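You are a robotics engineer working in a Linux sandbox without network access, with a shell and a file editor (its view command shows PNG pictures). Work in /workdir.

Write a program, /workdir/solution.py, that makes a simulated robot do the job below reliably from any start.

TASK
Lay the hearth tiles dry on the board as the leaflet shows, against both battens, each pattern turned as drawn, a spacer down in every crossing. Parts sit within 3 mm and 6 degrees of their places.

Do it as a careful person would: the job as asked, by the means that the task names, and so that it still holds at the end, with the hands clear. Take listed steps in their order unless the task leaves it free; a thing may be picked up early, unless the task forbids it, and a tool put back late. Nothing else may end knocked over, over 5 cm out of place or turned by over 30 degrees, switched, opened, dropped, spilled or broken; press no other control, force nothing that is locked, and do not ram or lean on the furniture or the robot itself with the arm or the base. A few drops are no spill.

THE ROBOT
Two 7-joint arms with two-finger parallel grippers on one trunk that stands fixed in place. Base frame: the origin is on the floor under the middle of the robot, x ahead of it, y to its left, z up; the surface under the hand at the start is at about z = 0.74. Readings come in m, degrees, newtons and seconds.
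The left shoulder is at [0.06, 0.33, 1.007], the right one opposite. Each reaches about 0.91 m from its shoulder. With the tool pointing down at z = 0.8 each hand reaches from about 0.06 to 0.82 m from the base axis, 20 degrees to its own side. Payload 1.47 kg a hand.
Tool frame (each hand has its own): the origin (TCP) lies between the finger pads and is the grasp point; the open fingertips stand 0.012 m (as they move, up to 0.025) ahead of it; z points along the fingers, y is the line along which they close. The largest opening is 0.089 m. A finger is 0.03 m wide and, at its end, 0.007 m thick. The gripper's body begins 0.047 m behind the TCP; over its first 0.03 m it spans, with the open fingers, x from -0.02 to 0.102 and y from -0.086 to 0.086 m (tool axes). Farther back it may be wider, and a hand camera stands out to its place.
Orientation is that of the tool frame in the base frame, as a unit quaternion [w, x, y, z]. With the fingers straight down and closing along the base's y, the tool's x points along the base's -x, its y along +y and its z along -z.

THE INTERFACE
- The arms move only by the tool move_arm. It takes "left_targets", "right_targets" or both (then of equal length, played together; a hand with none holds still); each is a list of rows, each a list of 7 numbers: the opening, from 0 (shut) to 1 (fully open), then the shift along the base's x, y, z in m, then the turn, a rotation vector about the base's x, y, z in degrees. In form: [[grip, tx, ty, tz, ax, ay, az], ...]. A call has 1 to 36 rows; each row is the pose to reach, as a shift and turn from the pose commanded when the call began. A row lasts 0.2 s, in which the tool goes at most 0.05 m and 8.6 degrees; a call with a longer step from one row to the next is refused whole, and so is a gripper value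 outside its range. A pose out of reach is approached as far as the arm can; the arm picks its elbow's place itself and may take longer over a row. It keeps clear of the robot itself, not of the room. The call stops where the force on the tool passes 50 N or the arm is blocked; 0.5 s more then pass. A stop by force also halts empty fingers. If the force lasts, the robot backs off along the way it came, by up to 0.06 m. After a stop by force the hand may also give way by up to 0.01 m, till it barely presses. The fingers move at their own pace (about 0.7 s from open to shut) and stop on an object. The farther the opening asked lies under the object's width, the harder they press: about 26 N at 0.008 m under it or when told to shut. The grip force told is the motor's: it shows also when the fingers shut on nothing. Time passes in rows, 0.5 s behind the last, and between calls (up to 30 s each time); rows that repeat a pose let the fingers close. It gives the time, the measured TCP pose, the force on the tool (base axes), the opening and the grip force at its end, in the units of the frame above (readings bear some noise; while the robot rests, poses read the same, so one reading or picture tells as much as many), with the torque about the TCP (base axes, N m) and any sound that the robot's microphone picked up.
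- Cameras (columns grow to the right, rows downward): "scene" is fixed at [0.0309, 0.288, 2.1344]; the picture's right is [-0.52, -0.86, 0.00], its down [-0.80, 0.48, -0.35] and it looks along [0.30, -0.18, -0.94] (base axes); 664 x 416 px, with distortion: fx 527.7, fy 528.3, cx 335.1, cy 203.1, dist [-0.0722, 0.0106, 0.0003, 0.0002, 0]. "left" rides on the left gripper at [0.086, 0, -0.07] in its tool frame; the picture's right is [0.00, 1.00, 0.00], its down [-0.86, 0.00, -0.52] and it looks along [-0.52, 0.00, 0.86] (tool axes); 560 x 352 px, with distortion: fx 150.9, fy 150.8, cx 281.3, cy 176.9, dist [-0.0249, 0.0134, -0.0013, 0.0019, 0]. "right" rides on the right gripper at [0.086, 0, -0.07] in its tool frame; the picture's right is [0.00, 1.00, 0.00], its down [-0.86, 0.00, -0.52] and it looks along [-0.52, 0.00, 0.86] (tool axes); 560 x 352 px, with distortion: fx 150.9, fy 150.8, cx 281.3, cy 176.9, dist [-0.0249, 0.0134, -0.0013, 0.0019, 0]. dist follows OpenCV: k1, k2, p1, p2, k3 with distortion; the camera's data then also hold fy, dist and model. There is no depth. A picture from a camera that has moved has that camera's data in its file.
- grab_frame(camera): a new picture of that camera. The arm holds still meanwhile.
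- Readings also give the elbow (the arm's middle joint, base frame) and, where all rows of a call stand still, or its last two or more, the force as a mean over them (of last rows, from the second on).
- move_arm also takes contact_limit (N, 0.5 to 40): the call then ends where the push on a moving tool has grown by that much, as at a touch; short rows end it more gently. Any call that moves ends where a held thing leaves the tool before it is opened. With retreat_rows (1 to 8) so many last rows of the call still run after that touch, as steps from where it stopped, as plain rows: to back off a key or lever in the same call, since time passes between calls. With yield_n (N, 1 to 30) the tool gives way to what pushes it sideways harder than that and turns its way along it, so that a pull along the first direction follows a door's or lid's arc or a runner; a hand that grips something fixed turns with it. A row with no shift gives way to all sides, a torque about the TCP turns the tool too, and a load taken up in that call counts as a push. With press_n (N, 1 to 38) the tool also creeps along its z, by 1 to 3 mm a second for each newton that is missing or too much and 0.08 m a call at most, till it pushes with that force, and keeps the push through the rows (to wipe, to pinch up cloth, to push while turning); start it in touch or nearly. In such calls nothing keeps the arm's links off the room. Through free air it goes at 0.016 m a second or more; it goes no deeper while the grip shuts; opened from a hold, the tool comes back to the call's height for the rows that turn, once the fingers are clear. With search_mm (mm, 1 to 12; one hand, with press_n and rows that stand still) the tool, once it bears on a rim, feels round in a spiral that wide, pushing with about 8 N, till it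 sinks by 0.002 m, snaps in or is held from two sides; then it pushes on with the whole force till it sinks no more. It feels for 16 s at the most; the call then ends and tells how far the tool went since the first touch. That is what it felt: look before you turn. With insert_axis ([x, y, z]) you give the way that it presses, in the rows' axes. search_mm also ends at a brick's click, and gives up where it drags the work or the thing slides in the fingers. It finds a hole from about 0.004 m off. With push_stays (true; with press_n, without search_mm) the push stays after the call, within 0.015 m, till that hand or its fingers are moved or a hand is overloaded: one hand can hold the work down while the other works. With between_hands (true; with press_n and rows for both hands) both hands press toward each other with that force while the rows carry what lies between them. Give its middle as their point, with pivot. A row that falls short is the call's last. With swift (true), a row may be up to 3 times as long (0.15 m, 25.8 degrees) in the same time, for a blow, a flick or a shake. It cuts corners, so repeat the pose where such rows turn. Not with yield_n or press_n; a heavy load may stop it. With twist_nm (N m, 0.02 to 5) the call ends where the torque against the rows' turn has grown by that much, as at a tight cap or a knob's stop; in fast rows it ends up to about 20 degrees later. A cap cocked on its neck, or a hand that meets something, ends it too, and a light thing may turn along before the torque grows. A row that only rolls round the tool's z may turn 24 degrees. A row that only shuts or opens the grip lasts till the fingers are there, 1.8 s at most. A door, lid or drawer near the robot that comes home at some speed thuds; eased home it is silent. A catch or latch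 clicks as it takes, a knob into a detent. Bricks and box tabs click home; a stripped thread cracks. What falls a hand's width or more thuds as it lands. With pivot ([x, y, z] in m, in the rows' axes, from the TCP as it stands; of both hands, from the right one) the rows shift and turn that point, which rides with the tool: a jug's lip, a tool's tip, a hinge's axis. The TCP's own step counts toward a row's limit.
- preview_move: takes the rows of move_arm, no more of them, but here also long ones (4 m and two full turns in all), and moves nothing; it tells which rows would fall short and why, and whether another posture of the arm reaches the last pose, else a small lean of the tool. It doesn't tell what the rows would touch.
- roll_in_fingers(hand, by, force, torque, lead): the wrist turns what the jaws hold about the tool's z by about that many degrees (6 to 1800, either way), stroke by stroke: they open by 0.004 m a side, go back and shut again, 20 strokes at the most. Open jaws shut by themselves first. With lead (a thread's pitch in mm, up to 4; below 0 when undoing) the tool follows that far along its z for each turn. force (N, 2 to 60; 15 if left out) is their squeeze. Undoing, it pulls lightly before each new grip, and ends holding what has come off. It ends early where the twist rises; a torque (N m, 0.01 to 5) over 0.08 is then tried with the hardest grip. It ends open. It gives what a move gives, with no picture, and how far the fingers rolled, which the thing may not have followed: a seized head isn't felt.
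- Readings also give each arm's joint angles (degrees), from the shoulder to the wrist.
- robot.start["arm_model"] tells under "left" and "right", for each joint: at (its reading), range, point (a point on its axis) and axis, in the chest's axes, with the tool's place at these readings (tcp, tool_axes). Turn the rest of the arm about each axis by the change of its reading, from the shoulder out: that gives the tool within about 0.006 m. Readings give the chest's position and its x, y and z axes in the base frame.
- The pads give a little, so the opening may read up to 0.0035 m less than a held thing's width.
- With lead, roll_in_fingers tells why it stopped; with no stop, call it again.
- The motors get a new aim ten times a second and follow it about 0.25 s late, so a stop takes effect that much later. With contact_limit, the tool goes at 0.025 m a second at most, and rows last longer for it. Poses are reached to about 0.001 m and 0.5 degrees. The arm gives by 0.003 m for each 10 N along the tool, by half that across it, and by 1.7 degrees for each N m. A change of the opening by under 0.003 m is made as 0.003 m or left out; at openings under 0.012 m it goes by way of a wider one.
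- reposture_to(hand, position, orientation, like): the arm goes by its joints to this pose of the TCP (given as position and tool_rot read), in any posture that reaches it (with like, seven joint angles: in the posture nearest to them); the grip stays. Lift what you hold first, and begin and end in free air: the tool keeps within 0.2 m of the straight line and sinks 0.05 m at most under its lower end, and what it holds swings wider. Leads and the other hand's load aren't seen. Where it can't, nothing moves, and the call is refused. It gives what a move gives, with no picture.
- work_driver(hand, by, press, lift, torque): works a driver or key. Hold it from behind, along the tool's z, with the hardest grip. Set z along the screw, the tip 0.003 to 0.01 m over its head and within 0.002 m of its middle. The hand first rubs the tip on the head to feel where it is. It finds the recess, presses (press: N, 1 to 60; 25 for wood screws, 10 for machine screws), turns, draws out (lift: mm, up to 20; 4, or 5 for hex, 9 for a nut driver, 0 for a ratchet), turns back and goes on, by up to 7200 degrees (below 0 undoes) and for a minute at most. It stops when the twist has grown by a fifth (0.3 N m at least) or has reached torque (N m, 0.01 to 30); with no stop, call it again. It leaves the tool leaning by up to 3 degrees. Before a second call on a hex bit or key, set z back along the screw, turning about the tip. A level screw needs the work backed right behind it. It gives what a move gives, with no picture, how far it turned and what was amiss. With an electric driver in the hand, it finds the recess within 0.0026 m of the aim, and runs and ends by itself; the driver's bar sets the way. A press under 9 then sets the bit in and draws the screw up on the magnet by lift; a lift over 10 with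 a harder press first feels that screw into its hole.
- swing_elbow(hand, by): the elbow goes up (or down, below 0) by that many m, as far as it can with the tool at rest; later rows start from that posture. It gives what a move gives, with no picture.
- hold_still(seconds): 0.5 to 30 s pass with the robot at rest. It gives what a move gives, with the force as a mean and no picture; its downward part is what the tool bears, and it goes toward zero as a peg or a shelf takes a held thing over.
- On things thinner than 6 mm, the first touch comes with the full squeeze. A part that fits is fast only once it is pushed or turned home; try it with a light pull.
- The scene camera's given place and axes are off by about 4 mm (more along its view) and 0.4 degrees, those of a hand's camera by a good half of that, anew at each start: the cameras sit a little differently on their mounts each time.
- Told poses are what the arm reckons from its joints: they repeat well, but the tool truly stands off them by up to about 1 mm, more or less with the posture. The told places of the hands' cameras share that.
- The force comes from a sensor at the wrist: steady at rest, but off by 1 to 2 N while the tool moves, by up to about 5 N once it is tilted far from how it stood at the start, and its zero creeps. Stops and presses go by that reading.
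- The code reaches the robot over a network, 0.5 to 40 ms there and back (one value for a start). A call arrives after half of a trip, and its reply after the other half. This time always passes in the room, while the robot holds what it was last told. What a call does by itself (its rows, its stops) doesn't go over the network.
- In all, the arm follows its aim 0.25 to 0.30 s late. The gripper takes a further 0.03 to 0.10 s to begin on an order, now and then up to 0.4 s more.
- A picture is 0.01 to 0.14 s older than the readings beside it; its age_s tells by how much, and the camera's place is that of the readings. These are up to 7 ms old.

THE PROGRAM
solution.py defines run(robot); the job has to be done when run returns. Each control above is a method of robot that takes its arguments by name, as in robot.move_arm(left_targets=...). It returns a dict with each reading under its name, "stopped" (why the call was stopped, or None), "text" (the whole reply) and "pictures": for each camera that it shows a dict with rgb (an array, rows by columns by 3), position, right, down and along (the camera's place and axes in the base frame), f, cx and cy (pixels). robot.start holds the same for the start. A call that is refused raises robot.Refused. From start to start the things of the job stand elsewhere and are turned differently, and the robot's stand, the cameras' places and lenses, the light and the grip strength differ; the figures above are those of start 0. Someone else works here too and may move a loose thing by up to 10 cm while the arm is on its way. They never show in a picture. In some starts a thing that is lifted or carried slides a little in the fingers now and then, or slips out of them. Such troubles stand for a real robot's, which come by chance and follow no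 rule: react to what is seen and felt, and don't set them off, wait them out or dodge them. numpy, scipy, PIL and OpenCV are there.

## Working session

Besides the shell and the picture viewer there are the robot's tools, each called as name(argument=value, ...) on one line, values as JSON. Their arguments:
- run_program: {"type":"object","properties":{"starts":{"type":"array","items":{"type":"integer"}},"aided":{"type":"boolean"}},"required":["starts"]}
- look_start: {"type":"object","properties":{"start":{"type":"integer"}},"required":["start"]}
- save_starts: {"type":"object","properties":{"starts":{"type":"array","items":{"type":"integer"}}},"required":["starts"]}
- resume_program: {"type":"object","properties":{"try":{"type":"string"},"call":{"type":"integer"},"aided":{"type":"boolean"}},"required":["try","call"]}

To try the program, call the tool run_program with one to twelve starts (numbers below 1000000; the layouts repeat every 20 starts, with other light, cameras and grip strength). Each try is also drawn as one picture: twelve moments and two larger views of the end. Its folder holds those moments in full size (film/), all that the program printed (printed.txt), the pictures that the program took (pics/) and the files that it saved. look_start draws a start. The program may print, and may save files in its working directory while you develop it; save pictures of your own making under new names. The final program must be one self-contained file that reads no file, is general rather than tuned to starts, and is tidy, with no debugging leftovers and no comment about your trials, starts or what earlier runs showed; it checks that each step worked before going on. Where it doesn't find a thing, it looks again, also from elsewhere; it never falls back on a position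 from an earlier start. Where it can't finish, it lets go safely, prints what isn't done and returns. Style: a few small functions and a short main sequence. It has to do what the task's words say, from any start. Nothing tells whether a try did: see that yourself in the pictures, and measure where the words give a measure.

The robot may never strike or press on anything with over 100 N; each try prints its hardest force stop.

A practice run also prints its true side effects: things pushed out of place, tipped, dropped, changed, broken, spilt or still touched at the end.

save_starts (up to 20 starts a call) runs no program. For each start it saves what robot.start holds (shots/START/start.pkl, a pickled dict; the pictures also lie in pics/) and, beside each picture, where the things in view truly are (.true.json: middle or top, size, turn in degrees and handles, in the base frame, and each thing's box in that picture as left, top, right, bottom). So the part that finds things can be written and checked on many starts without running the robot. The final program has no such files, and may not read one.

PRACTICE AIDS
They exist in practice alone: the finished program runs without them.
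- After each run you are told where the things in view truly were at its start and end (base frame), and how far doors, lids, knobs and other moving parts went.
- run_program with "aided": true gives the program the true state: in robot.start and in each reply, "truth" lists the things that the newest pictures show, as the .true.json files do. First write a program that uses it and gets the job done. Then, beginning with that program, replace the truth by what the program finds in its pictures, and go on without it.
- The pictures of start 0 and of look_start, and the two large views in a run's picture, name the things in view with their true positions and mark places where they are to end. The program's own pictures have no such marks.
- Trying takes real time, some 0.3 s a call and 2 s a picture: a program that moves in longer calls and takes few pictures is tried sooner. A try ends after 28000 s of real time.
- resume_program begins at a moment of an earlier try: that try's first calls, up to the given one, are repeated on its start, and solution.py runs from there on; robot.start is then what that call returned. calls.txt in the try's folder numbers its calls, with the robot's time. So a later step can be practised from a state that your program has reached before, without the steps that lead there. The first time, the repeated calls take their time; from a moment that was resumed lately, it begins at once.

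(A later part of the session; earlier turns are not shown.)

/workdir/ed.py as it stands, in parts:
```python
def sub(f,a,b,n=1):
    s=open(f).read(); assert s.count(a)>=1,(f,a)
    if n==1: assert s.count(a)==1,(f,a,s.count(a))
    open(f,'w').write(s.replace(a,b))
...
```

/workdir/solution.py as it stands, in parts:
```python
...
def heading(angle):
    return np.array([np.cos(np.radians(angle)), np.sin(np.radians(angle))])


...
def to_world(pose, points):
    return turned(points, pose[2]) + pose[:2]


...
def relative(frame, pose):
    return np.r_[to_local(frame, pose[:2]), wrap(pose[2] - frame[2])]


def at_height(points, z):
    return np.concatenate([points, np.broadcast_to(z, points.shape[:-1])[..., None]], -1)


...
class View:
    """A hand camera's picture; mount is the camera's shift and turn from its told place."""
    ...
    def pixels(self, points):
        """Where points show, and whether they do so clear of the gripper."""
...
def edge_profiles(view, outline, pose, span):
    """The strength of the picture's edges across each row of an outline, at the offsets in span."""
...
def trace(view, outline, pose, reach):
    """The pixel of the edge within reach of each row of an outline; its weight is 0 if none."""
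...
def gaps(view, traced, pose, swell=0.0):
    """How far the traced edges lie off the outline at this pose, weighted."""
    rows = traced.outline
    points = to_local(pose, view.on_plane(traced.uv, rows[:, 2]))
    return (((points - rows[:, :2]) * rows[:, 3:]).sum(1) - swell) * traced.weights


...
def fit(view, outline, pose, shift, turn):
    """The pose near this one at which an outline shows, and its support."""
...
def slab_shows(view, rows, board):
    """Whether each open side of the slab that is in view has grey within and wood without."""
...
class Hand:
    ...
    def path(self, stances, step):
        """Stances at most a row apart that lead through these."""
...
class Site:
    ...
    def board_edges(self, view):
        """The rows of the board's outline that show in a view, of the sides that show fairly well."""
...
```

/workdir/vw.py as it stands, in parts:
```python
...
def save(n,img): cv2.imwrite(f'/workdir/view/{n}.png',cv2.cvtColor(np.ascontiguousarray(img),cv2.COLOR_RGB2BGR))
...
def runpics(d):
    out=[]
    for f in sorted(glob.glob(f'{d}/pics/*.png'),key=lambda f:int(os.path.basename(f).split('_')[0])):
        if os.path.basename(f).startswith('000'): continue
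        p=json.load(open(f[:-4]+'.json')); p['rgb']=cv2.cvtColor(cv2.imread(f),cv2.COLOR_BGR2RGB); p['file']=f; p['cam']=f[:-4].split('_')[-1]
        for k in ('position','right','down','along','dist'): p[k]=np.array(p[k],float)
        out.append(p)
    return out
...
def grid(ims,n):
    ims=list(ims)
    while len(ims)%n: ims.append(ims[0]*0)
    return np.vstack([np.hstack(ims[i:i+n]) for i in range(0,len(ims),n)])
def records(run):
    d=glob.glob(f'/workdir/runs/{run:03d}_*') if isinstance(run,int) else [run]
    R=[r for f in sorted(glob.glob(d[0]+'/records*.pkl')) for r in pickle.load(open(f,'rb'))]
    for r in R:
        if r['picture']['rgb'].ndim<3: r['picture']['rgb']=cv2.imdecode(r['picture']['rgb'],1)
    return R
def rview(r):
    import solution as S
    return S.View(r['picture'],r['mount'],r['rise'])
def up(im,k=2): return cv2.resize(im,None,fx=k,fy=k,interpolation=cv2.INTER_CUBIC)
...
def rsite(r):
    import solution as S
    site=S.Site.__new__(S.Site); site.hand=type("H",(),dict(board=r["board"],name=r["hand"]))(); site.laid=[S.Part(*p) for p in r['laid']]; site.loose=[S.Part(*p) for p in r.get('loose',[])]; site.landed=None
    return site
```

```bash
cd /workdir && sed -n 330,600p src/e_steps.py; cat src/z_debug.py; cat vw.py; cat final.py lint.py build.sh lg.sh ed.py
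```

```text
    slant = hand.stance[3] + wrap(site.board[2] + 45 - hand.stance[3], 90)
    looks = [(yaw, lead, 890), (slant, lead + 15, 920), (slant + 90, lead + 15, 920)]
    for yaw, lead, height in looks[yaw is None:]:
        view = site.look_at_work(hand, part.pose[:2], yaw, lead, 0, height)
        seen = locate(site, view, part)
        record(site, view, 'landed', part.kind, part.pose, None if seen is None else seen.pose)
        if seen:
            return seen
        log('  NOT SEEN', part.kind, MISFIT[0])
    return None


def see_landed(site, hand, yaw=None):
    """Bring the pose of the part that is being laid up to date."""
    part = site.landed
    site.landed = look_at_part(site, hand, part, yaw)
    if not site.landed:
        site.lost = site.in_base(part)
        raise Trouble(f'the {part.kind} part is not where it was put down')
    return site.landed


def push(site, place, axis):
    """Push the landed part to its place along one of the board's axes."""
    ways = [(hand, flip, lean) for hand in site.hands for flip in (0, 180) for lean in LEANS]
    hand, *way = min(ways, key=lambda way: 3 * (way[0] is not site.hand) + site.cost(
        way[0], push_stance(site, site.landed, place, axis, 0, *way[1:])))
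    part = see_landed(site, hand, push_stance(site, site.landed, place, axis, 0, *way)[3])
    half, turn = KINDS[part.kind].half, wrap(part.pose[2] - place[2], KINDS[part.kind].symmetry)
    short = INWARD[axis] @ (place - part.pose)[:2] + half[1 - axis] * abs(np.sin(np.radians(turn)))
    at_batten = abs(place[axis]) < half[axis] + 1
    start = push_stance(site, part, place, axis, max(short, 0) + 8, *way)
    site.travel(hand, raised(start, 18), 0)
    hand.move(start, step=3, contact_limit=5)
    hand.feel(push_stance(site, part, place, axis, -0.6 * at_batten, *way), step=1.5, contact_limit=4)
    if hand.stopped or abs(turn) > 3: log('  push', hand.name, axis, *way, 'from', short, turn, MISFIT[0], 'STOPPED' * hand.stopped)
    hand.move(start, raised(start, 20))
    part.pose[axis], part.pose[2] = place[axis], part.pose[2] - turn


def misplaced(part, place):
    """The shift that would bring a part to its place, and how far it is turned from it."""
    shift = (place - part.pose)[:2]
    if part.kind == 'strip':  # it butts against its neighbours, so it can only fall short
        shift = np.maximum(INWARD @ shift, 0) @ INWARD
    return shift, abs(wrap(part.pose[2] - place[2], KINDS[part.kind].symmetry))


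def slide_on_board(site, part, shift):
    """Slide a part by that shift, but not so that it jams against a batten."""
    room = np.maximum(0, -INWARD @ part.pose[:2] - KINDS[part.kind].half - 0.4)
    shift = np.minimum(INWARD @ shift, room) @ INWARD
    if np.linalg.norm(shift) > 0.6:
        drag(site, site.hand, site.in_base(part), turned(shift, site.board[2]))


def lay_tile(site, kind, place):
    """Put a tile or strip down near its place and push it home, toward one batten, then the other."""
    if not site.landed:
        set_down(site, pick(site, kind, place))
    axes = (0, 1)
    for leeway in (1.8, 2.0, 2.2, 2.6):
        for axis in axes:
            push(site, place, axis)
        part = see_landed(site, site.hand)
        shift, turn = misplaced(part, place)
        log('  LAID', (place - part.pose)[:2], turn, MISFIT[0], true_error(site, kind, place))
        if turn < 3.5 and np.linalg.norm(shift) < leeway:
            site.laid.append(part._replace(pose=place))
            site.landed = None
            return
        axes = (0, 1) if turn >= 3.5 or kind == 'strip' else ()
        if not axes:
            slide_on_board(site, part, shift)
    raise Trouble(f'the {kind} part does not go home')


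def find_crossing(site, hand, place, yaw):
    """The pose of the crossing of the joints at a spacer's place."""
    view = site.look_at_work(hand, place[:2], yaw, height=900)
    record(site, view, 'crossing', 'spacer', place, place)
    world = compose(site.board, place)
    plan = Plan([view], world[:2] - 36, world[:2] + 36, SLAB + 11, 0.3)
    plan.tones = detail(plan.tones, plan.step)
    for _, crossing in plan.matches(lambda points: draw_crossing(points, plan.step), 30, world[2:], 3, 0.6):
        if np.linalg.norm(crossing[:2] - world[:2]) < 5:
            log('  crossing', turned((crossing - world)[:2], -site.board[2]), _)
            return crossing
    return None


def insert(site, grip):
    """Try the spacer in the hand at and around its crossing, and let go of it if it sinks in."""
    hand = site.hand
    carry(site, grip, raised(put_stance(site, grip), 35))
    crossing = find_crossing(site, hand, grip.lands, hand.stance[3])
    if crossing is None:
        return False
    seat = grip_stance(grip, Part('spacer', crossing, SEAT))
    carry(site, grip, raised(seat, 18))
    record(site, hand.view(), 'held', 'spacer', grip.lands, grip.lands)
    for shift in PECKS:
        put = seat + np.r_[turned(shift, seat[3]), 0, 0, 0, 0]
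        hand.move(np.r_[hand.stance[:2], put[2] + 15, put[3:]], raised(put, 13), step=5)
        height = hand.touch(put, 3)
        if shift == (0, 0) or height < 8: log('  insert', PECKS.index(shift), shift, height)
        if not hand.holds or height < -3:
            raise Trouble('the spacer has slid in the fingers')
        if height < 6:
            hand.set_fingers(22)
            site.taken, site.lost = None, None
            return True
    return False


def handiest(site, part):
    """The hand that gets at a laid part best."""
    spot = to_world(site.board, part.pose[:2])
    return min(site.hands, key=lambda hand: 2 * (hand is not site.hand) + site.cost(
        hand, tips_at(spot, SLAB + 11, 90 * hand.side, 0, 0)))


def open_crossing(site, place):
    """Slide back those of the four tiles at a crossing that reach into its joints."""
    for part in site.laid:
        away = np.sign((part.pose - place)[:2])
        seen = np.linalg.norm((part.pose - place)[:2]) < 45 and look_at_part(site, handiest(site, part), part)
        if seen:
            shift = away * np.maximum(0, away * (part.pose - seen.pose)[:2] + 0.3)
            log('  OPEN', part.kind, shift, true_error(site, part.kind, part.pose))
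            slide_on_board(site, seen, shift)


def set_spacer(site, kind, place):
    """Put a spacer into its crossing, see that it stands there, and feel that it is right down."""
    if not site.landed:
        if not insert(site, pick(site, kind, place)):
            free_hand(site)
            open_crossing(site, place)
            raise Trouble('the spacer does not go into its crossing')
        site.landed = Part(kind, place, SEAT)
    hand = site.hand
    yaw = hand.stance[3]
    part = see_landed(site, hand, yaw)
    knob = min((tips_at(to_world(site.board, part.pose[:2]), SEAT + 26, yaw, lean, 0) for lean in LEANS),
               key=lambda knob: site.cost(hand, knob))
    site.travel(hand, raised(knob, 15), 0)
    height = hand.touch(knob, 4)
    log('  SEATED', *misplaced(part, place), MISFIT[0], height)
    site.landed = None
    if abs(height) > 2.5 or np.linalg.norm(misplaced(part, place)[0]) > 4:
        site.lost = site.in_base(part)
        raise Trouble('the spacer is not down in its crossing')
    site.laid.append(part._replace(pose=place))


def true_up(site, part):
    """Look at a laid part and slide it back if it has shifted; tells whether it lies as it should."""
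    hand = handiest(site, part)
    for leeway in (1.9, 2.2, 2.8):
        seen = look_at_part(site, hand, part)
        if seen is None:
            return False
        shift, turn = misplaced(seen, part.pose)
        log('  CHECK', part.kind, (part.pose - seen.pose)[:2], turn, MISFIT[0], true_error(site, part.kind, part.pose))
        if part.kind == 'spacer':
            return np.linalg.norm(shift) < 4
        if np.linalg.norm(shift) < leeway:
            return turn < 6
        slide_on_board(site, seen, shift)
    return False


# ---------------------------------------------------------------- the job

def leaflet():
    """The leaflet's parts with their places on the board, in its order."""
    pitch = 52 + JOINT
    rows = [[('corner', 0), ('red', 0), ('red', 0), ('corner', -90)],
            [('star', 0), ('blue', 0), ('blue', 180), ('star', 0)],
            [('corner', 90), ('red', 0), ('red', 0), ('corner', 180)]]
    for r, row in enumerate(rows):
        for c, (kind, yaw) in enumerate(row):
            yield kind, np.array([26 + pitch * c, -26 - pitch * r, yaw])
        for c in range(1, 4) if r else ():
            yield 'spacer', np.array([pitch * c - JOINT / 2, JOINT / 2 - pitch * r, 0])
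    length, width = 2 * np.array(KINDS['strip'].half)
    for c in range(2):
        yield 'strip', np.array([length / 2 + (length + 1.5) * c, JOINT - 3 * pitch - width / 2 - 0.2, 0])


def persist(step, tries, mend=lambda: None):
    """Do a step, and after trouble mend things and do it anew."""
    for tries_left in reversed(range(tries)):
        try:
            if tries_left < tries - 1:
                mend()
            return step()
        except Trouble:
            log('TROUBLE', sys.exc_info()[1])
            if not tries_left:
                raise


def regroup(site):
    """Free the hand, and look over the table unless it is known about where the part is."""
    free_hand(site)
    if not site.lost and not site.landed:
        site.survey()


def get_ready(site):
    for hand in site.hands:
        hand.unfold()
    persist(site.survey, 3)
    for hand in site.hands[::-1]:
        persist(lambda: site.gauge_height(hand), 3)
        persist(lambda: site.gauge_camera(hand), 3, site.survey)
    persist(site.survey, 3)
    site.spots = [part.pose[:2] for part in site.loose]


def lay_all(site):
    for kind, place in list(leaflet())[len(site.laid):]:
        log(kind, place)
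        step = set_spacer if kind == 'spacer' else lay_tile
        persist(lambda: step(site, kind, place), 10, lambda: regroup(site))


def check_all(site):
    for part in site.laid:
        if not persist(lambda: true_up(site, part), 3):
            print(f'Not done: the {part.kind} part at {part.pose[:2].round()} on the board is out of true.')


def stand_down(site):
    free_hand(site)
    debug_end(site)
    site.draw_back()


def run(robot):
    site = Site(robot)
    try:
        get_ready(site)
        lay_all(site)
        check_all(site)
    except Trouble as trouble:
        left = [kind for kind, _ in leaflet()][len(site.laid):]
        print(f'Stopped, as {trouble}. Not done: {", ".join(left + ["the last check"])}.')
    try:
        persist(lambda: stand_down(site), 3)
    except Trouble as trouble:
        print(f'The hands are not drawn back, as {trouble}.')


import sys
np.set_printoptions(precision=2, suppress=True, linewidth=200)
COUNT = [0]
def log(*a):
    print(f'[{COUNT[0]}]', *[f'{x:.2f}' if isinstance(x, (float, np.floating)) else x for x in a], file=open('log.txt', 'a'))
MISFIT = [0]; SLIPPED = [False]
TALL = [None]
def debug_keep(tall): TALL[0] = tall
def debug_survey(site, plan):
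    tall = TALL[0]
    img = np.clip(128 + plan.tones[..., [0, 2, 1]] * [200, 110, -200], 0, 255).astype('u1')
    img[tall] //= 2
    img = np.ascontiguousarray(img)
    for part in site.loose:
        pts = (to_world(part.pose, np.array(KINDS[part.kind].half) * [[1, 1], [1, -1], [-1, -1], [-1, 1]]) - FIELD[0]) / plan.step
        cv2.polylines(img, [pts[:, ::-1].astype('i4')], True, (255, 255, 0))
    for pose, half, top in site.fixtures:
        cv2.polylines(img, [((to_world(pose, half * [[1, 1], [1, -1], [-1, -1], [-1, 1]]) - FIELD[0]) / plan.step)[:, ::-1].astype('i4')], True, (255, 0, 0))
    cv2.imwrite(f'survey{COUNT[0]}.png', img[::-1, ::-1, ::-1])
    log('survey', site.board, {k: sum(p.kind == k for p in site.loose) for k in KINDS}, [(np.round(p[:2] - h - to_world(site.board, BOARD_MIDDLE)), 2 * h) for p, h, t in site.fixtures])
def debug_end(site):
    for y in (-50, 50):
        record(site, site.look(site.hand, to_world(site.board, BOARD_MIDDLE + (0, y)), site.board[2] + 90, 930), 'end', None, None, None)
def debug_view(hand, label):
    hand.view(); log('  pic', label)
RECORDS = []; LAST = [None]
def record(site, view, label, kind, pose, place):
    import pickle
    h = site.hand
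    pic = {k: v for k, v in view.picture.items()}; pic['rgb'] = cv2.imencode('.png', pic['rgb'])[1]
    RECORDS.append(dict(call=COUNT[0], label=label, kind=kind, pose=None if pose is None else np.array(pose), place=None if place is None else np.array(place), board=site.board.copy(), mount=h.mount.copy(), rise=h.rise, hand=h.name,
        stance=h.stance, position=h.position.copy(), opening=h.opening, hands={k.name: (k.mount, k.rise, k.board) for k in site.hands}, vacant=list(site.spots), picture=pic, truth=LAST[0], laid=[tuple(p) for p in site.laid], loose=[tuple(p) for p in site.loose]))
KEY = {'red': 'plain', 'corner': 'black and', 'spacer': 'spacer', 'blue': 'blue', 'star': 'star', 'strip': 'strip'}
def true_near(spot, kind):
    T = [t for t in LAST[0] or [] if KEY[kind] in t['name'] and np.linalg.norm(np.array(t['centre'][:2]) * 1000 - spot) < 60]
    return [([round(1000 * c) for c in t['centre']], t['yaw'], t.get('tilt')) for t in T]
def true_error(site, kind, place):
    T = LAST[0] or []
    B = [t for t in T if 'board' in t['name']]
    if not B: return ''
    mid = np.array(B[0]['centre'][:2]) * 1000
    E = [place[:2] - (turned(np.array(t['centre'][:2]) * 1000 - mid, -site.board[2]) + BOARD_MIDDLE) for t in T if t is not B[0]]
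    e = min(E, key=np.linalg.norm, default=np.array([99, 99]))
    return f'true {e.round(1)}' if np.linalg.norm(e) < 20 else ''
def dump():
    import pickle
    for i in range(0, len(RECORDS), 80): pickle.dump(RECORDS[i:i + 80], open(f'records{i:04d}.pkl', 'wb'))
class Spy:
    def __init__(s, robot): s.r = robot; s.start = robot.start; s.Refused = robot.Refused
    def __getattr__(s, name):
        f = getattr(s.r, name)
        def g(**kw):
            COUNT[0] += 1
            r = f(**kw)
            if name == 'grab_frame': LAST[0] = r.get('truth')
            if r.get('stopped') and not kw.get('contact_limit'): log('STOP', r['stopped'][:110])
            if r.get('stopped') and 'changed by as much' not in str(r['stopped']) and kw.get('contact_limit'): log('STOP', r['stopped'])
            if r.get('stopped') and 'left the tool' in str(r['stopped']): SLIPPED[0] = True
            if 'sound' in r['text'] or 'heard' in r['text']: log('SOUND', [l for l in r['text'].split('\n') if 'sound' in l or 'heard' in l])
            return r
        return g
_run = run
def run(robot):
    try:
        _run(Spy(robot))
    finally:
        dump()

DROPS = False
import pickle, cv2, numpy as np, sys
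def load(s): return pickle.load(open(f'/workdir/shots/{s}/start.pkl','rb'))
def save(n,img): cv2.imwrite(f'/workdir/view/{n}.png',cv2.cvtColor(np.ascontiguousarray(img),cv2.COLOR_RGB2BGR))
import json
def truth(s):
    th={}
    for c in ['scene','left','right']:
        for t in json.load(open(f'/workdir/shots/{s}/pics/000_{c}.true.json'))['things']:
            th[(t['name'],tuple(t['centre']))]=t
    return list(th.values())
import glob, os
def runpics(d):
    out=[]
    for f in sorted(glob.glob(f'{d}/pics/*.png'),key=lambda f:int(os.path.basename(f).split('_')[0])):
        if os.path.basename(f).startswith('000'): continue
        p=json.load(open(f[:-4]+'.json')); p['rgb']=cv2.cvtColor(cv2.imread(f),cv2.COLOR_BGR2RGB); p['file']=f; p['cam']=f[:-4].split('_')[-1]
        for k in ('position','right','down','along','dist'): p[k]=np.array(p[k],float)
        out.append(p)
    return out
def dataset(s):
    d=[x for x in sorted(glob.glob(f'/workdir/runs/*_start{s}')) if os.path.exists(x+'/log.json')][0]
    L=json.load(open(d+'/log.json')); P=runpics(d)
    for p,(h,l) in zip(P,L['log']): p['label']=l
    return P,L['truth']
def grid(ims,n):
    ims=list(ims)
    while len(ims)%n: ims.append(ims[0]*0)
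    return np.vstack([np.hstack(ims[i:i+n]) for i in range(0,len(ims),n)])
def records(run):
    d=glob.glob(f'/workdir/runs/{run:03d}_*') if isinstance(run,int) else [run]
    R=[r for f in sorted(glob.glob(d[0]+'/records*.pkl')) for r in pickle.load(open(f,'rb'))]
    for r in R:
        if r['picture']['rgb'].ndim<3: r['picture']['rgb']=cv2.imdecode(r['picture']['rgb'],1)
    return R
def rview(r):
    import solution as S
    return S.View(r['picture'],r['mount'],r['rise'])
def up(im,k=2): return cv2.resize(im,None,fx=k,fy=k,interpolation=cv2.INTER_CUBIC)
def rec(run,s): return records(f'/workdir/runs/{run:03d}_start{s}')
def boardview(r,z=763.,step=0.4,lo=(-35,-220),hi=(250,35)):
    import solution as S
    v=rview(r); g=S.mesh(np.arange(lo[0],hi[0],step),np.arange(hi[1],lo[1],-step))
    im,seen=v.sample(v.rgb,S.at_height(S.to_world(r['board'],g),z))
    return (im*seen[...,None]).transpose(1,0,2).clip(0,255).astype('u1').copy()
def rsite(r):
    import solution as S
    site=S.Site.__new__(S.Site); site.hand=type("H",(),dict(board=r["board"],name=r["hand"]))(); site.laid=[S.Part(*p) for p in r['laid']]; site.loose=[S.Part(*p) for p in r.get('loose',[])]; site.landed=None
    return site
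"""Concatenate the sources without the debugging lines."""
import re
out=[]
for f in 'a_head b_vision c_hand d_job e_steps'.split():
    for l in open(f'src/{f}.py').read().split('\n')[:-1]:
        s=l.strip()
        if re.match(r'(log\(|record\(|MISFIT|debug_|if .*: log\(|for view in views: record)',s): continue
        out.append(l)
s='\n'.join(out)+'\n'
assert not re.search(r'\blog\(\'|record\(|MISFIT|debug|true_error|true_near',s)
open('solution.py','w').write(s)
import ast,re,sys
src=open('solution.py').read(); t=ast.parse(src)
names=[n.id for n in ast.walk(t) if isinstance(n,ast.Name) and isinstance(n.ctx,ast.Load)]+[n.attr for n in ast.walk(t) if isinstance(n,ast.Attribute) and isinstance(n.ctx,ast.Load)]
for n in ast.walk(t):
    if isinstance(n,(ast.FunctionDef,ast.ClassDef)) and n.name not in names and not n.name.startswith('__') and n.name!='run': print('unused def',n.name)
    if isinstance(n,(ast.Import,ast.ImportFrom)):
        for a in n.names:
            if (a.asname or a.name) not in names: print('unused import',a.name)
    if isinstance(n,ast.Attribute) and isinstance(n.ctx,ast.Store) and n.attr not in names: print('unused attr',n.attr)
    if isinstance(n,ast.FunctionDef):
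        loads={m.id for m in ast.walk(n) if isinstance(m,ast.Name) and isinstance(m.ctx,ast.Load)}
        for m in ast.walk(n):
            if isinstance(m,ast.Name) and isinstance(m.ctx,ast.Store) and m.id not in loads and m.id!='_': print('unused local',n.name,m.id)
            if isinstance(m,ast.arg) and m.arg not in loads and m.arg!='self': print('unused arg',n.name,m.arg)
        if n.end_lineno-n.lineno>28: print('long',n.name,n.end_lineno-n.lineno)
for n in t.body:
    if isinstance(n,ast.Assign):
        for m in ast.walk(n):
            if isinstance(m,ast.Name) and isinstance(m.ctx,ast.Store) and m.id not in names: print('unused const',m.id)
for i,l in enumerate(src.split('\n')):
    if len(l)>120: print('wide',i+1)
if re.search(r'\n\n\n\n',src): print('blank lines')
cat src/a_head.py src/b_vision.py src/c_hand.py src/d_job.py src/e_steps.py src/z_debug.py $1 > solution.py
for f in runs/$1_start*/log.txt; do echo "== $f"; grep -v "find_board\|choice\|crossing \[\|residuals\|insert 0 (0, 0) 9\|insert 0 (0, 0) 10" $f | grep -v "^\[[0-9]*\] \(corner\|red\|star\|blue\|spacer\|strip\) " | cut -c1-${2:-200}; cat $(dirname $f)/printed.txt; done
def sub(f,a,b,n=1):
    s=open(f).read(); assert s.count(a)>=1,(f,a)
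    if n==1: assert s.count(a)==1,(f,a,s.count(a))
    open(f,'w').write(s.replace(a,b))
def between(f,a,b,new):
    s=open(f).read(); i=s.index(a); j=s.index(b,i) if b else len(s)
    open(f,'w').write(s[:i]+new+s[j:])
A,B,C,D,E='src/a_head.py','src/b_vision.py','src/c_hand.py','src/d_job.py','src/e_steps.py'
```

```bash
cd /workdir && grep -n "board\|BOARD" runs/041_start57/log.txt | head -120; cat t30.py; cat t26.py; for s in 71 53 54 55 57 58 44 48; do echo $s $(grep -c "BOARD not" runs/041_start$s/log.txt); done; for d in runs/038_* runs/036_*; do echo $d $(grep -c "BOARD not" $d/log.txt); done
```

```text
1:[15]   find_board [0.19, 0.39, 0.74, 0.53]
3:[19]   find_board [0.06]
6:[45]   find_board [0.09]
9:[87]   find_board [0.09]
13:[95]   board left [-1.05 -1.93  0.25] 0.91 45
20:[160]   board right [-0.44  0.26 -0.01] 0.77 41
36:[279]   BOARD not seen 41
45:[330]   board right [-1.9   0.    0.22] 0.49 42
46:[330]   BOARD not seen 42
47:[334]   find_board [0.35]
48:[336]   board right [-1.32  0.01  0.25] 0.67 42
52:[346]   board right [-1.1  -0.    0.11] 0.61 38
53:[346]   BOARD not seen 38
54:[350]   find_board [0.38]
55:[352]   board right [-2.13 -0.    0.3 ] 0.55 39
56:[352]   BOARD not seen 39
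57:[356]   find_board [0.34]
58:[356] TROUBLE the board is not to be made out
59:[358]   board right [ 0.01 -0.11  0.08] 0.48 36
60:[358]   BOARD not seen 36
61:[362]   find_board [0.38]
62:[364]   board right [ 0.02  0.53 -0.13] 0.73 36
69:[385]   board right [ 0.35  0.34 -0.03] 0.79 51
73:[395]   board right [-1.78 -0.    0.13] 0.54 24
74:[395]   BOARD not seen 24
75:[397]   board right [-3.1  -1.48  1.16] 0.50 34
76:[397]   BOARD not seen 34
77:[401]   find_board [0.32]
78:[403]   board right [-1.56 -1.63  0.63] 0.50 34
79:[403]   BOARD not seen 34
80:[407]   find_board [0.37]
81:[407] TROUBLE the board is not to be made out
89:[439]   board right [-1.4   0.    0.19] 0.54 24
90:[439]   BOARD not seen 24
91:[441]   board right [-0.2  -1.98  0.25] 0.57 34
92:[441]   BOARD not seen 34
93:[445]   find_board [0.33]
94:[447]   board right [-2.19 -1.21  1.1 ] 0.53 34
95:[447]   BOARD not seen 34
96:[451]   find_board [0.34]
97:[451] TROUBLE the board is not to be made out
100:[466]   board right [-0.98  0.    0.24] 0.54 24
101:[466]   BOARD not seen 24
102:[468]   board right [ 0.52 -1.58  0.18] 0.66 34
103:[475]   board right [-1.37 -0.52  0.07] 0.76 57
105:[482]   board right [ 0.    0.2  -0.51] 0.49 36
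106:[482]   BOARD not seen 36
107:[486]   find_board [0.37]
113:[508]   board right [-2.9  -0.01  0.1 ] 0.67 26
114:[508]   BOARD not seen 26
115:[510]   board right [-2.05 -3.02  0.01] 0.66 53
116:[518]   board right [-2.57 -1.38  0.68] 0.61 46
117:[518]   BOARD not seen 46
118:[523]   find_board [0.35]
119:[525]   board right [-3.79 -3.07  0.37] 0.65 47
120:[525]   BOARD not seen 47
121:[530]   find_board [0.38]
122:[530] TROUBLE the board is not to be made out
123:[532]   board right [-3.64 -3.36  0.34] 0.60 46
124:[532]   BOARD not seen 46
125:[536]   find_board [0.39]
126:[538]   board right [-2.6  -2.24  0.28] 0.61 47
127:[538]   BOARD not seen 47
128:[543]   find_board [0.42]
129:[543] TROUBLE the board is not to be made out
130:[545]   board right [-2.39 -2.75  0.38] 0.63 46
131:[545]   BOARD not seen 46
132:[549]   find_board [0.36]
133:[551]   board right [-2.8  -2.41  0.37] 0.66 46
135:[557]   board right [-0.    2.25  0.28] 0.95 40
136:[563]   board right [ 1.18 -1.73  0.44] 0.53 50
137:[563]   BOARD not seen 50
138:[567]   find_board [0.36]
139:[569]   board right [ 1.33 -1.52  0.58] 0.69 51
142:[576]   board right [ 0.29 -1.58  0.46] 0.48 50
143:[576]   BOARD not seen 50
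144:[580]   find_board [0.42]
145:[582]   board right [-0.57 -0.53  0.19] 0.53 50
146:[582]   BOARD not seen 50
147:[586]   find_board [0.34]
148:[586] TROUBLE the board is not to be made out
149:[588]   board right [-1.48 -1.98  0.4 ] 0.69 52
150:[595]   board right [0.   1.82 0.16] 0.81 39
154:[609]   board left [-0.3  -2.7   0.13] 0.98 54
155:[615]   board left [-0.5  -2.85  0.19] 0.89 47
181:[776]   board left [0.36 1.47 0.04] 0.79 51
192:[827]   board left [ 0.    1.64 -0.14] 0.91 36
196:[843]   board right [ 0.78 -2.36  0.06] 0.74 49
197:[850]   board right [-2.47 -1.27 -0.12] 0.79 60
200:[858]   board right [ 2.16 -0.89  0.26] 0.89 36
201:[864]   board right [ 1.8  -1.54  0.41] 1.00 63
from vw import *
import solution as S
from multiprocessing import Pool
def one(d):
    out=[]
    for r in records(d):
        if r['label']!='landed' or r['kind'] in ('strip',): continue
        site=rsite(r); site.hands=[]; v=rview(r); kind=r['kind']
        world=S.compose(r['board'],r['pose']); base=S.SEAT if kind=='spacer' else S.SLAB
        plan=S.Plan([v],world[:2]-62,world[:2]+62,base+S.KINDS[kind].height,0.6)
        joints=[side for side in range(0,360,90) if kind!='spacer' and site.clearance(S.at_height(S.to_world(world,[S.heading(side)*43]),S.SLAB+3))<4]
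        M=[(m,np.linalg.norm(p[:2]-world[:2])) for m,p in S.detail_matches(plan,kind,world[2]+np.arange(-12,12.1,1.2),joints=joints)]
        M=[m for m in M if m[1]<20]
        out.append((d[-11:],r['call'],kind,len(r['laid']),M[:3]))
    return out
if __name__=='__main__':
    cv2.setNumThreads(1)
    O=sum(Pool(os.cpu_count()).map(one,sorted(glob.glob('runs/03[68]_*')+glob.glob('runs/041_*'))),[])
    pickle.dump(O,open('t30.pkl','wb'))
    print(len(O))
    for k in ('corner','red','star','blue','spacer'):
        K=[o for o in O if o[2]==k]; print(k,len(K),'none',sum(not o[4] for o in K),'best pct',np.percentile([o[4][0][0] for o in K if o[4]],[50,95,100]).round(2))
    C=sorted([o for o in O if len(o[4])>1],key=lambda o:o[4][1][0]-o[4][0][0])
    for o in C[:22]: print(*o[:4],np.round(o[4],2).tolist())
    print('far'); 
    for o in O:
        if o[4] and o[4][0][1]>5: print(*o[:4],np.round(o[4],2).tolist())
import sys
from vw import *
ims=[]
run=int(sys.argv[1])
for s in sys.argv[2:]:
    R=rec(run,int(s))
    E=[r for r in R if r['label']=='end']
    a,b=[boardview(r,step=0.6) for r in E]; a=np.where(a.any(2,keepdims=True),a,b); cv2.putText(a,s,(4,18),0,0.7,(255,255,255),2)
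    ims+=[a]
save('x',grid(ims,4))
71 0
53 0
54 1
55 0
57 22
58 0
44 0
48 0
runs/038_start40 0
runs/038_start43 1
runs/038_start45 0
runs/038_start46 0
runs/038_start47 0
runs/038_start49 0
runs/038_start51 0
runs/038_start52 0
runs/036_start21 0
runs/036_start22 0
runs/036_start36 0
runs/036_start39 0
```

```bash
cd /workdir && cat > t31.py <<'E'
import sys
from vw import *
import solution as S
d='runs/041_start57'
R=records(d)
calls=[l for l in open(d+'/calls.txt')]
print(calls[278:281])
P=runpics(d)
gf=[int(l.split()[0].strip(':.')) for l in calls if 'grab_frame' in l]
print(len(P),len(gf),[p['file'] for p in P[:3]])
E
python t31.py; sed -n 1,12p runs/041_start57/log.txt; ls runs/041_start57/pics | head
```

```text
['279 544.6 s grab_frame\n', '280 546.5 s move_arm\n', '281 546.5 s grab_frame\n']
238 238 ['runs/041_start57/pics/005_right.png', 'runs/041_start57/pics/007_right.png', 'runs/041_start57/pics/010_right.png']
[15]   find_board [0.19, 0.39, 0.74, 0.53]
[15] survey [703.    91.64 265.35] {'corner': 4, 'red': 4, 'star': 2, 'blue': 2, 'strip': 2, 'spacer': 6} []
[19]   find_board [0.06]
[39]   residuals [0.1, 0.13, 0.09, 0.09, 0.12, 0.1, 0.06, 0.08, 0.07]
[39] gauge left 1.00 [-2.61  0.67 -2.88  0.16 -0.23  0.12] 0.09
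[45]   find_board [0.09]
[65]   residuals [0.2, 0.18, 0.18, 0.11, 0.16, 0.24, 0.16, 0.26, 0.13]
[65] gauge right -0.50 [-0.88 -0.55  2.6   0.01 -0.02 -0.02] 0.22
[87]   find_board [0.09]
[87] survey [701.89  90.54 265.38] {'corner': 4, 'red': 4, 'star': 2, 'blue': 2, 'strip': 2, 'spacer': 6} [(array([-33., 454.]), array([188., 310.]))]
[87] corner [ 26. -26.   0.]
[90]   choice left 2.16 [575.12 219.45 766.8  -91.18  -0.    -0.  ] 12.58
000_left.json
000_left.png
000_right.json
000_right.png
000_scene.json
000_scene.png
005_right.json
005_right.png
007_right.json
007_right.png
```

```bash
cd /workdir && cat > t31.py <<'E'
import sys
from vw import *
import solution as S
d='runs/041_start57'
R=records(d)
P={int(os.path.basename(p['file']).split('_')[0]):p for p in runpics(d)}
ims=[]
for c in map(int,sys.argv[1:]):
    r=max((r for r in R if r['call']<=c),key=lambda r:r['call'])
    p=P[c]; mount,rise,board=r['hands'][p['cam']]
    board=[x for x in R if x['call']<=270][-1]['hands'][p['cam']][2]
    v=S.View(p,mount,rise); site=rsite(r); site.hand.board=board
    rows=site.board_edges(v)
    b,ag=S.fit(v,rows,board,2,0.6)
    tr=S.trace(v,rows,b,2.4); e=S.gaps(v,tr,b)
    print(c,S.relative(board,b),ag,S.slab_shows(v,rows,b))
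    for a in (0,90,180,270):
        m=rows[:,3:]@S.heading(a)>0.5
        if m.any(): print('   ',a,m.sum(),(e[m]/np.maximum(tr.weights[m],1e-3)).round(1), tr.weights[m].round(1))
    im=up(p['rgb'],2).copy()
    for uv in v.pixels(S.at_height(S.to_world(board,rows[:,:2]),rows[:,2]))[0]: cv2.circle(im,tuple((2*uv+.5).astype(int)),1,(0,255,0),-1)
    for uv,w in zip(tr.uv,tr.weights): cv2.circle(im,tuple((2*uv+.5).astype(int)),1,(255,0,255) if w else (0,0,255),-1)
    ims.append(im[:520,100:1020])
save('x',grid(ims,2))
E
python t31.py 279 330 397 525
```

```text
Traceback (most recent call last):
  File "/workdir/t31.py", line 10, in <module>
    p=P[c]; mount,rise,board=r['hands'][p['cam']]
      ~^^^
KeyError: 279
```

View /workdir/view/x.png

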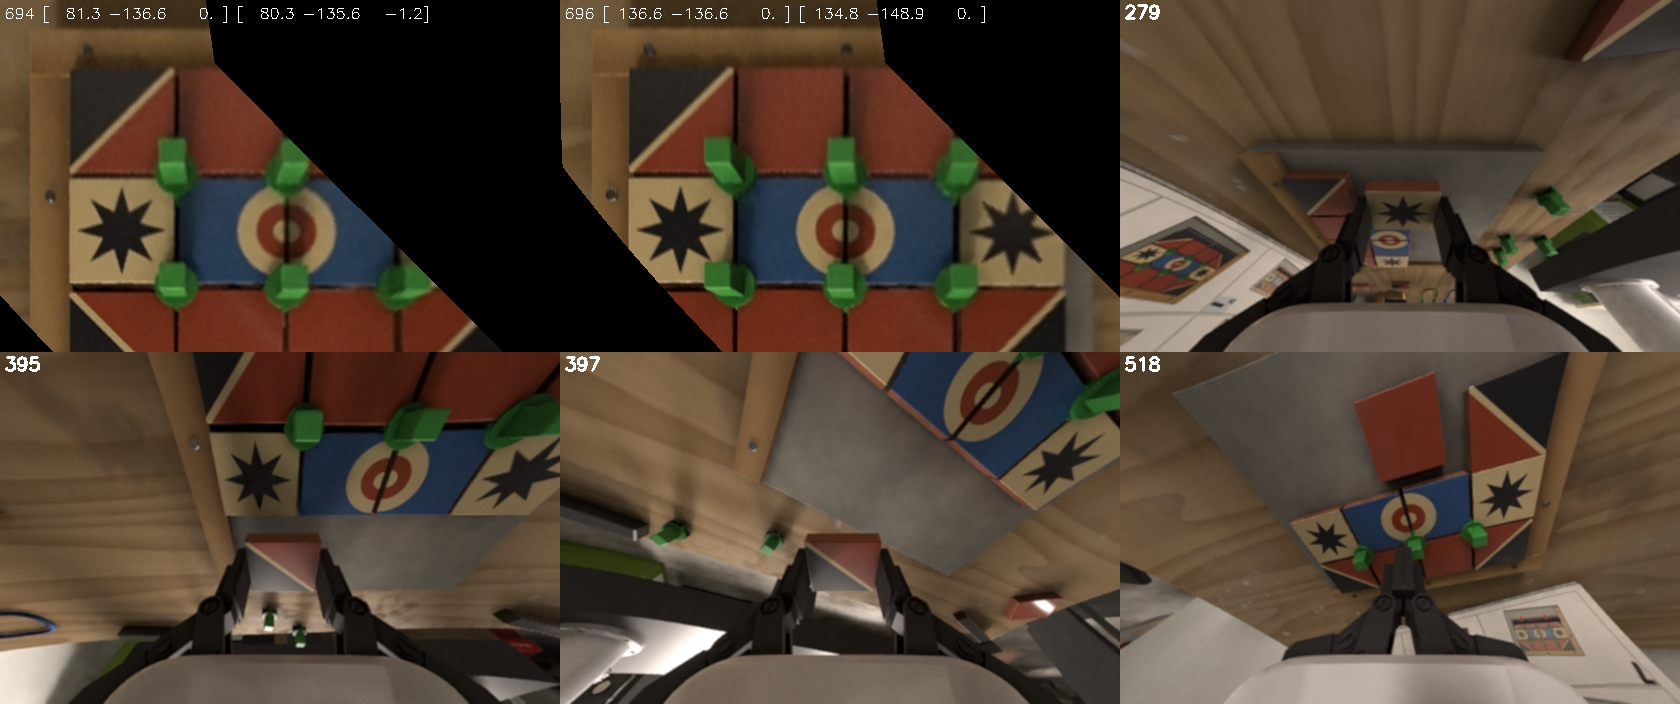

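```bash
cd /workdir && python - <<'E'
from ed import *
sub('t31.py',"P={int(os.path.basename(p['file']).split('_')[0]):p for p in runpics(d)}","P=dict(zip([int(l.split()[0]) for l in open(d+'/calls.txt') if 'grab_frame' in l],runpics(d)))")
E
python t31.py 279 330 397 525
```

```text
279 [ 0.64  0.69 -0.26] 0.975 False
    0 25 [ 0.1  0.1  0.  -0.1  0.1 -0.   0.1  0.2  0.1  0.1  0.1  0.1 -0.  -0.1  0.1  0.   0.   0.1 -0.1  0.3 -0.2 -0.2  0.   0.3  0.5] [1. 1. 1. 1. 1. 1. 1. 1. 1. 1. 1. 1. 1. 1. 1. 1. 1. 1. 1. 1. 1. 1. 1. 1. 1.]
    90 8 [ 0.1  0.2  0.2 -0.1  0.  -0.2  0.2 -0.2] [1. 1. 1. 1. 1. 1. 1. 1.]
    270 8 [-0.   0.8  0.3  0.1  0.1 -0.4 -0.3  0.1] [0. 1. 1. 1. 1. 1. 1. 1.]
330 [-2.06 -0.    0.34] 0.5641025641025641 True
    0 21 [ 0.   1.6  0.   0.   0.   1.8  0.   1.8  0.  -1.   1.8  1.7  1.8  1.8  1.8  0.   2.  -1.3  0.  -1.8  0. ] [0.  0.8 0.  0.  0.  0.9 0.  1.  0.  1.  1.  1.  1.  1.  1.  0.  1.  1.  0.  1.  0. ]
    180 21 [0.  0.2 0.2 0.2 0.3 0.5 0.5 0.5 0.5 0.7 0.6 0.7 0.4 0.6 0.6 0.5 0.8 0.6 0.7 0.  0. ] [0.  1.  1.  1.  1.  1.  1.  1.  1.  1.  1.  1.  1.  1.  0.9 0.9 0.9 0.9 0.9 0.  0. ]
397 [-2.18  0.27  0.83] 0.5483870967741935 True
    0 10 [-0.  -0.  -0.  -0.  -0.  -0.  -0.   1.8 -0.   1.6] [0.  0.  0.  0.  0.  0.  0.  0.7 0.  0.7]
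    180 9 [0.  1.  1.2 1.2 1.3 1.4 0.  1.5 0. ] [0. 1. 1. 1. 1. 1. 0. 1. 0.]
    270 15 [ 1.2  1.3  1.4  1.5  1.5  0.1  0.2  0.2  0.4  0.8  0.6  0.8  1.8 -0.7 -0. ] [1.  1.  1.  1.  0.9 0.9 0.9 0.9 0.9 0.9 0.9 0.9 0.9 0.9 0. ]
525 [-3.78 -0.35  0.16] 0.6046511627906976 True
    0 17 [-0.  -0.  -0.  -0.  -0.  -0.  -0.  -0.  -0.  -0.  -0.  -0.  -0.  -1.8 -1.7 -1.8 -0. ] [0.  0.  0.  0.  0.  0.  0.  0.  0.  0.  0.  0.  0.  0.8 0.8 0.8 0. ]
    180 21 [ 0.3 -0.6  0.2  0.3  0.1  0.3  0.3  0.1 -0.   0.1  0.1  0.1  0.2  0.1  0.  -0.  -0.1  0.  -0.1 -0.2 -0. ] [1. 1. 1. 1. 1. 1. 1. 1. 1. 1. 1. 1. 1. 1. 1. 1. 1. 1. 1. 1. 1.]
    270 8 [-0.  -0.   0.   0.1  0.1  0.1 -0.  -0. ] [0. 0. 1. 1. 1. 1. 1. 1.]
```

View /workdir/view/x.png

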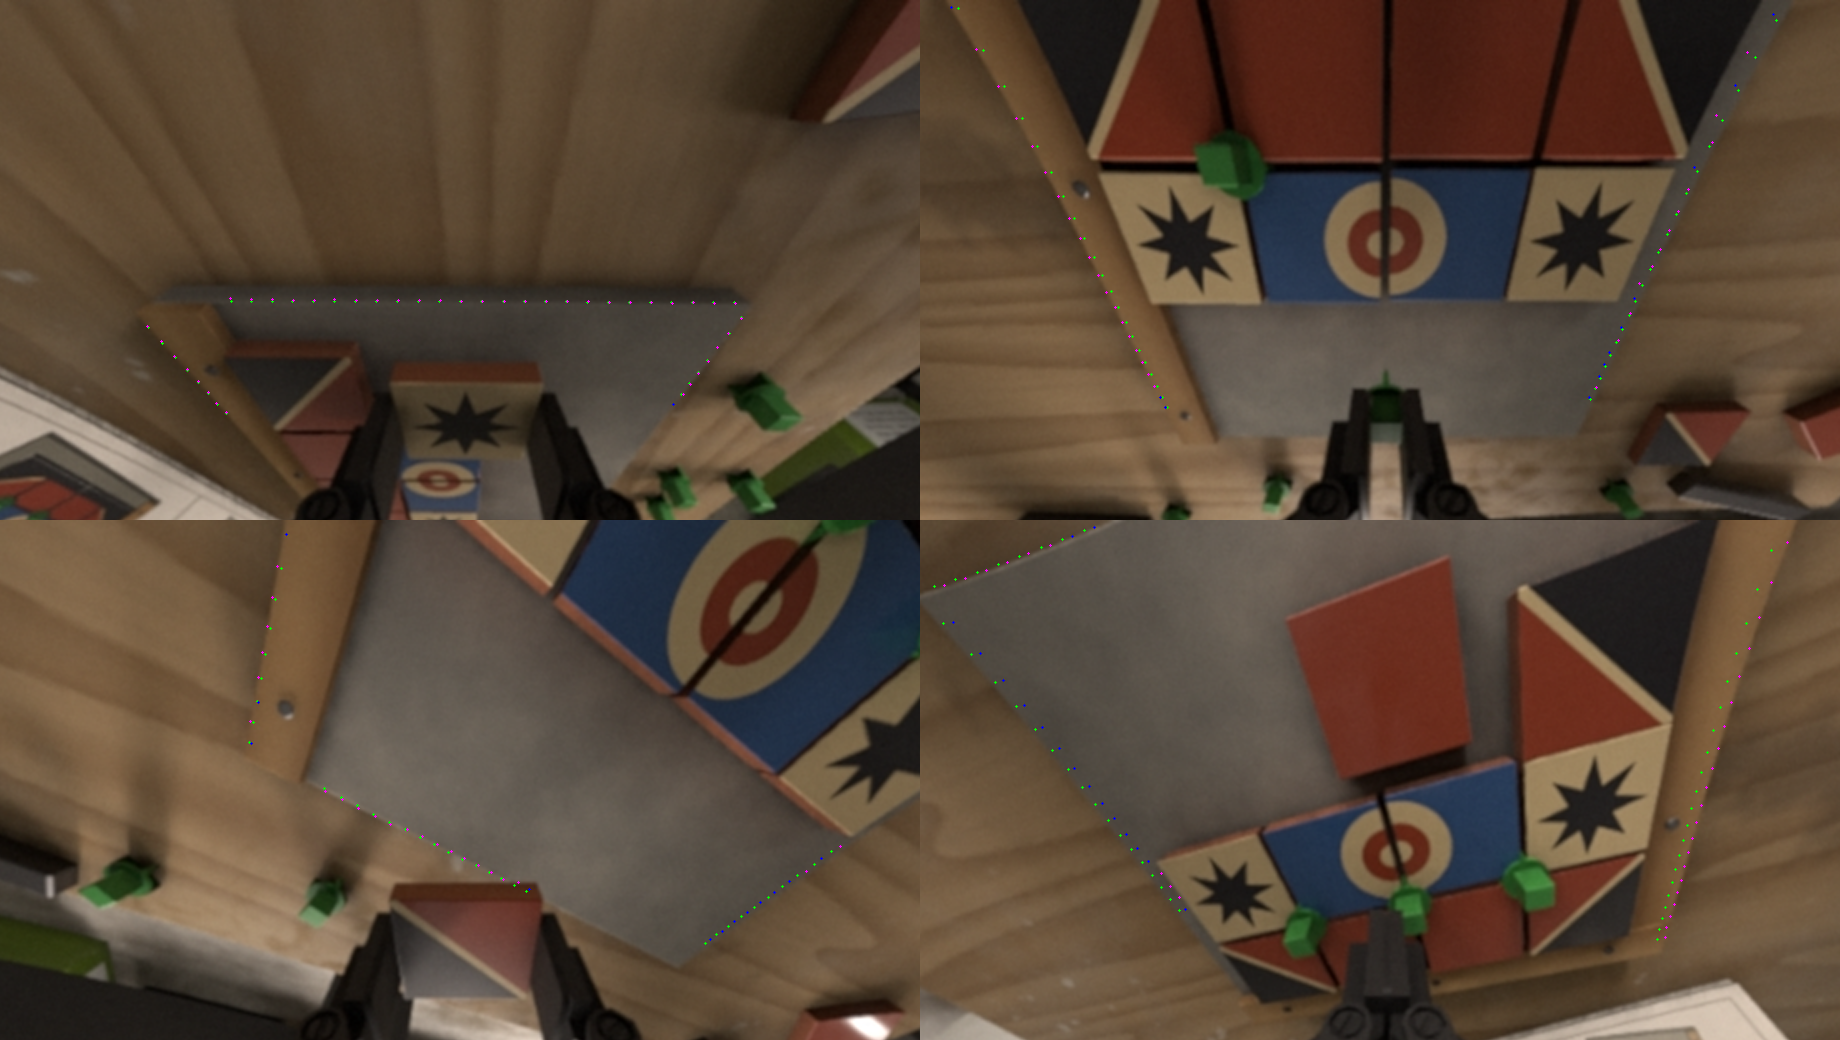

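```bash
cd /workdir && cat > t32.py <<'E'
import sys
from vw import *
import solution as S
from scipy import ndimage
def sides(r):
    v=rview(r); site=rsite(r); rows=site.board_edges(v); out={}
    span=np.arange(-6,6.01,0.1)
    for a in (0,90,180,270):
        m=rows[rows[:,3:]@S.heading(a)>0.5]
        if len(m)<8: continue
        pts=S.at_height(S.to_world(r['board'],m[:,:2]),m[:,2]); d=np.linalg.norm(pts-v.eye,axis=1)
        m=m[d<230]
        if len(m)<8: continue
        st,seen=S.edge_profiles(v,m,r['board'],span)
        if seen.sum()<6: continue
        out[a]=span[np.sqrt(st[seen]).mean(0).argmax()]
    return out,v
for d in sys.argv[1:]:
    print(d)
    for r in records(d):
        if r['label'] not in('landed','crossing','held','end'): continue
        o,v=sides(r)
        w=[o[a]+o[a+180] if a in o and a+180 in o else np.nan for a in (0,90)]
        if not np.isnan(w).all(): print(r['call'],r['hand'],r['label'],np.round(w,1),'eye',v.eye.round(0),'yaw',round(r['stance'][3]),'lean',round(r['stance'][4]), 'open',round(r['opening']))
E
python t32.py runs/041_start57 | head -120
```

```text
runs/041_start57
107 left landed [nan -0.] eye [654.  70. 893.] yaw -125 lean 0 open 0
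121 left held [nan 1.2] eye [647. -81. 873.] yaw 86 lean 0 open 52
127 left landed [0.5 nan] eye [651.   9. 893.] yaw 175 lean 0 open 0
133 left landed [nan 0.1] eye [650.  15. 893.] yaw -140 lean 0 open 0
148 right held [nan  1.] eye [ 642. -135.  867.] yaw 85 lean 0 open 52
154 right landed [-0.7  nan] eye [647. -49. 887.] yaw 176 lean 0 open 0
160 right landed [ nan -0.2] eye [648. -45. 888.] yaw -95 lean 0 open 0
186 right landed [nan -0.] eye [ 643. -100.  888.] yaw -95 lean 0 open 0
200 left held [ nan -0.6] eye [596. -22. 872.] yaw 85 lean 0 open 52
212 left landed [nan 0.5] eye [598.  74. 893.] yaw -94 lean 0 open 0
225 left held [0.3 nan] eye [689.  -3. 872.] yaw 176 lean 0 open 52
231 left landed [-0.6  nan] eye [603.   3. 893.] yaw 175 lean 0 open 0
237 left landed [-0.2  0.2] eye [602.  20. 894.] yaw -139 lean 0 open 0
243 left landed [nan 0.2] eye [619.  31. 923.] yaw -124 lean 0 open 0
254 right held [0.7 nan] eye [515. -49. 866.] yaw -5 lean 0 open 52
266 right landed [nan 0.4] eye [601. -40. 887.] yaw -95 lean 0 open 0
272 right landed [ nan -0.5] eye [600. -31. 918.] yaw -50 lean 0 open 0
279 right held [nan 0.2] eye [ 580. -202.  850.] yaw 85 lean 12 open 52
294 right landed [nan 0.2] eye [587. -95. 887.] yaw -95 lean 0 open 0
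311 left crossing [nan -0.] eye [644.  41. 903.] yaw 86 lean 0 open 12
313 left held [nan 0.4] eye [638. -45. 887.] yaw 86 lean 0 open 12
319 left landed [nan 0.2] eye [644.  42. 894.] yaw 86 lean 0 open 0
336 right crossing [3.6 nan] eye [639. -13. 898.] yaw 175 lean 0 open 12
338 right held [-3.4  nan] eye [724. -20. 881.] yaw 175 lean 0 open 12
364 right landed [nan 3.1] eye [639. -15. 887.] yaw -90 lean 0 open 0
375 right crossing [nan  3.] eye [636. -67. 898.] yaw 115 lean 0 open 12
377 right held [nan 3.7] eye [ 630. -154.  881.] yaw 85 lean 0 open 12
385 right landed [nan 3.4] eye [636. -68. 888.] yaw 116 lean 0 open 0
488 right landed [nan 4.2] eye [557.  75. 888.] yaw -94 lean 0 open 0
508 right held [5.6 nan] eye [636.  -2. 866.] yaw 175 lean 0 open 52
551 right landed [4.5 nan] eye [552.   4. 888.] yaw -20 lean 0 open 0
557 right landed [nan 4.5] eye [551.  21. 888.] yaw -95 lean 0 open 0
588 right landed [3.8 nan] eye [563.  22. 887.] yaw -35 lean 0 open 0
595 right landed [nan 4.5] eye [558.  20. 887.] yaw -94 lean 0 open 0
609 left held [nan -0.] eye [ 533. -128.  872.] yaw 85 lean 0 open 52
615 left landed [0.2 nan] eye [539. -43. 893.] yaw 25 lean 0 open 0
622 left landed [-0.4  nan] eye [539. -30. 894.] yaw 175 lean 0 open 0
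642 left landed [nan 0.6] eye [ 541. -106.  893.] yaw 56 lean 0 open 0
663 left crossing [ nan -1.6] eye [589.  46. 904.] yaw 86 lean 0 open 12
665 left held [nan 0.9] eye [582. -40. 887.] yaw 86 lean 0 open 12
723 left landed [nan 0.5] eye [605.   3. 923.] yaw 55 lean 0 open 0
757 left crossing [ nan -0.9] eye [589.  46. 904.] yaw 85 lean 0 open 12
759 left held [nan 0.4] eye [582. -40. 887.] yaw 85 lean 0 open 12
765 left landed [ nan -0.8] eye [589.  46. 893.] yaw 85 lean 0 open 0
776 left crossing [0.3 nan] eye [582.  -6. 903.] yaw -170 lean 0 open 12
778 left held [ nan -0.9] eye [586.  78. 887.] yaw -94 lean 0 open 12
784 left landed [0.2 nan] eye [583.  -6. 894.] yaw -169 lean 0 open 0
796 left crossing [nan 0.3] eye [582. -65. 904.] yaw 70 lean 0 open 12
804 left landed [nan 0.6] eye [579. -66. 893.] yaw 56 lean 0 open 0
893 left landed [ nan -0.6] eye [605.   2. 923.] yaw 55 lean 0 open 0
895 left landed [ nan -0.9] eye [605. -53. 923.] yaw 70 lean 0 open 0
916 right landed [ nan -1.2] eye [582.  58. 918.] yaw -65 lean 0 open 0
918 right landed [-0.   0.1] eye [575.  -1. 918.] yaw -50 lean 0 open 0
920 right landed [ nan -0.1] eye [570. -56. 918.] yaw -50 lean 0 open 0
926 right end [0.1 nan] eye [553.  -8. 928.] yaw -20 lean 0 open 0
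```

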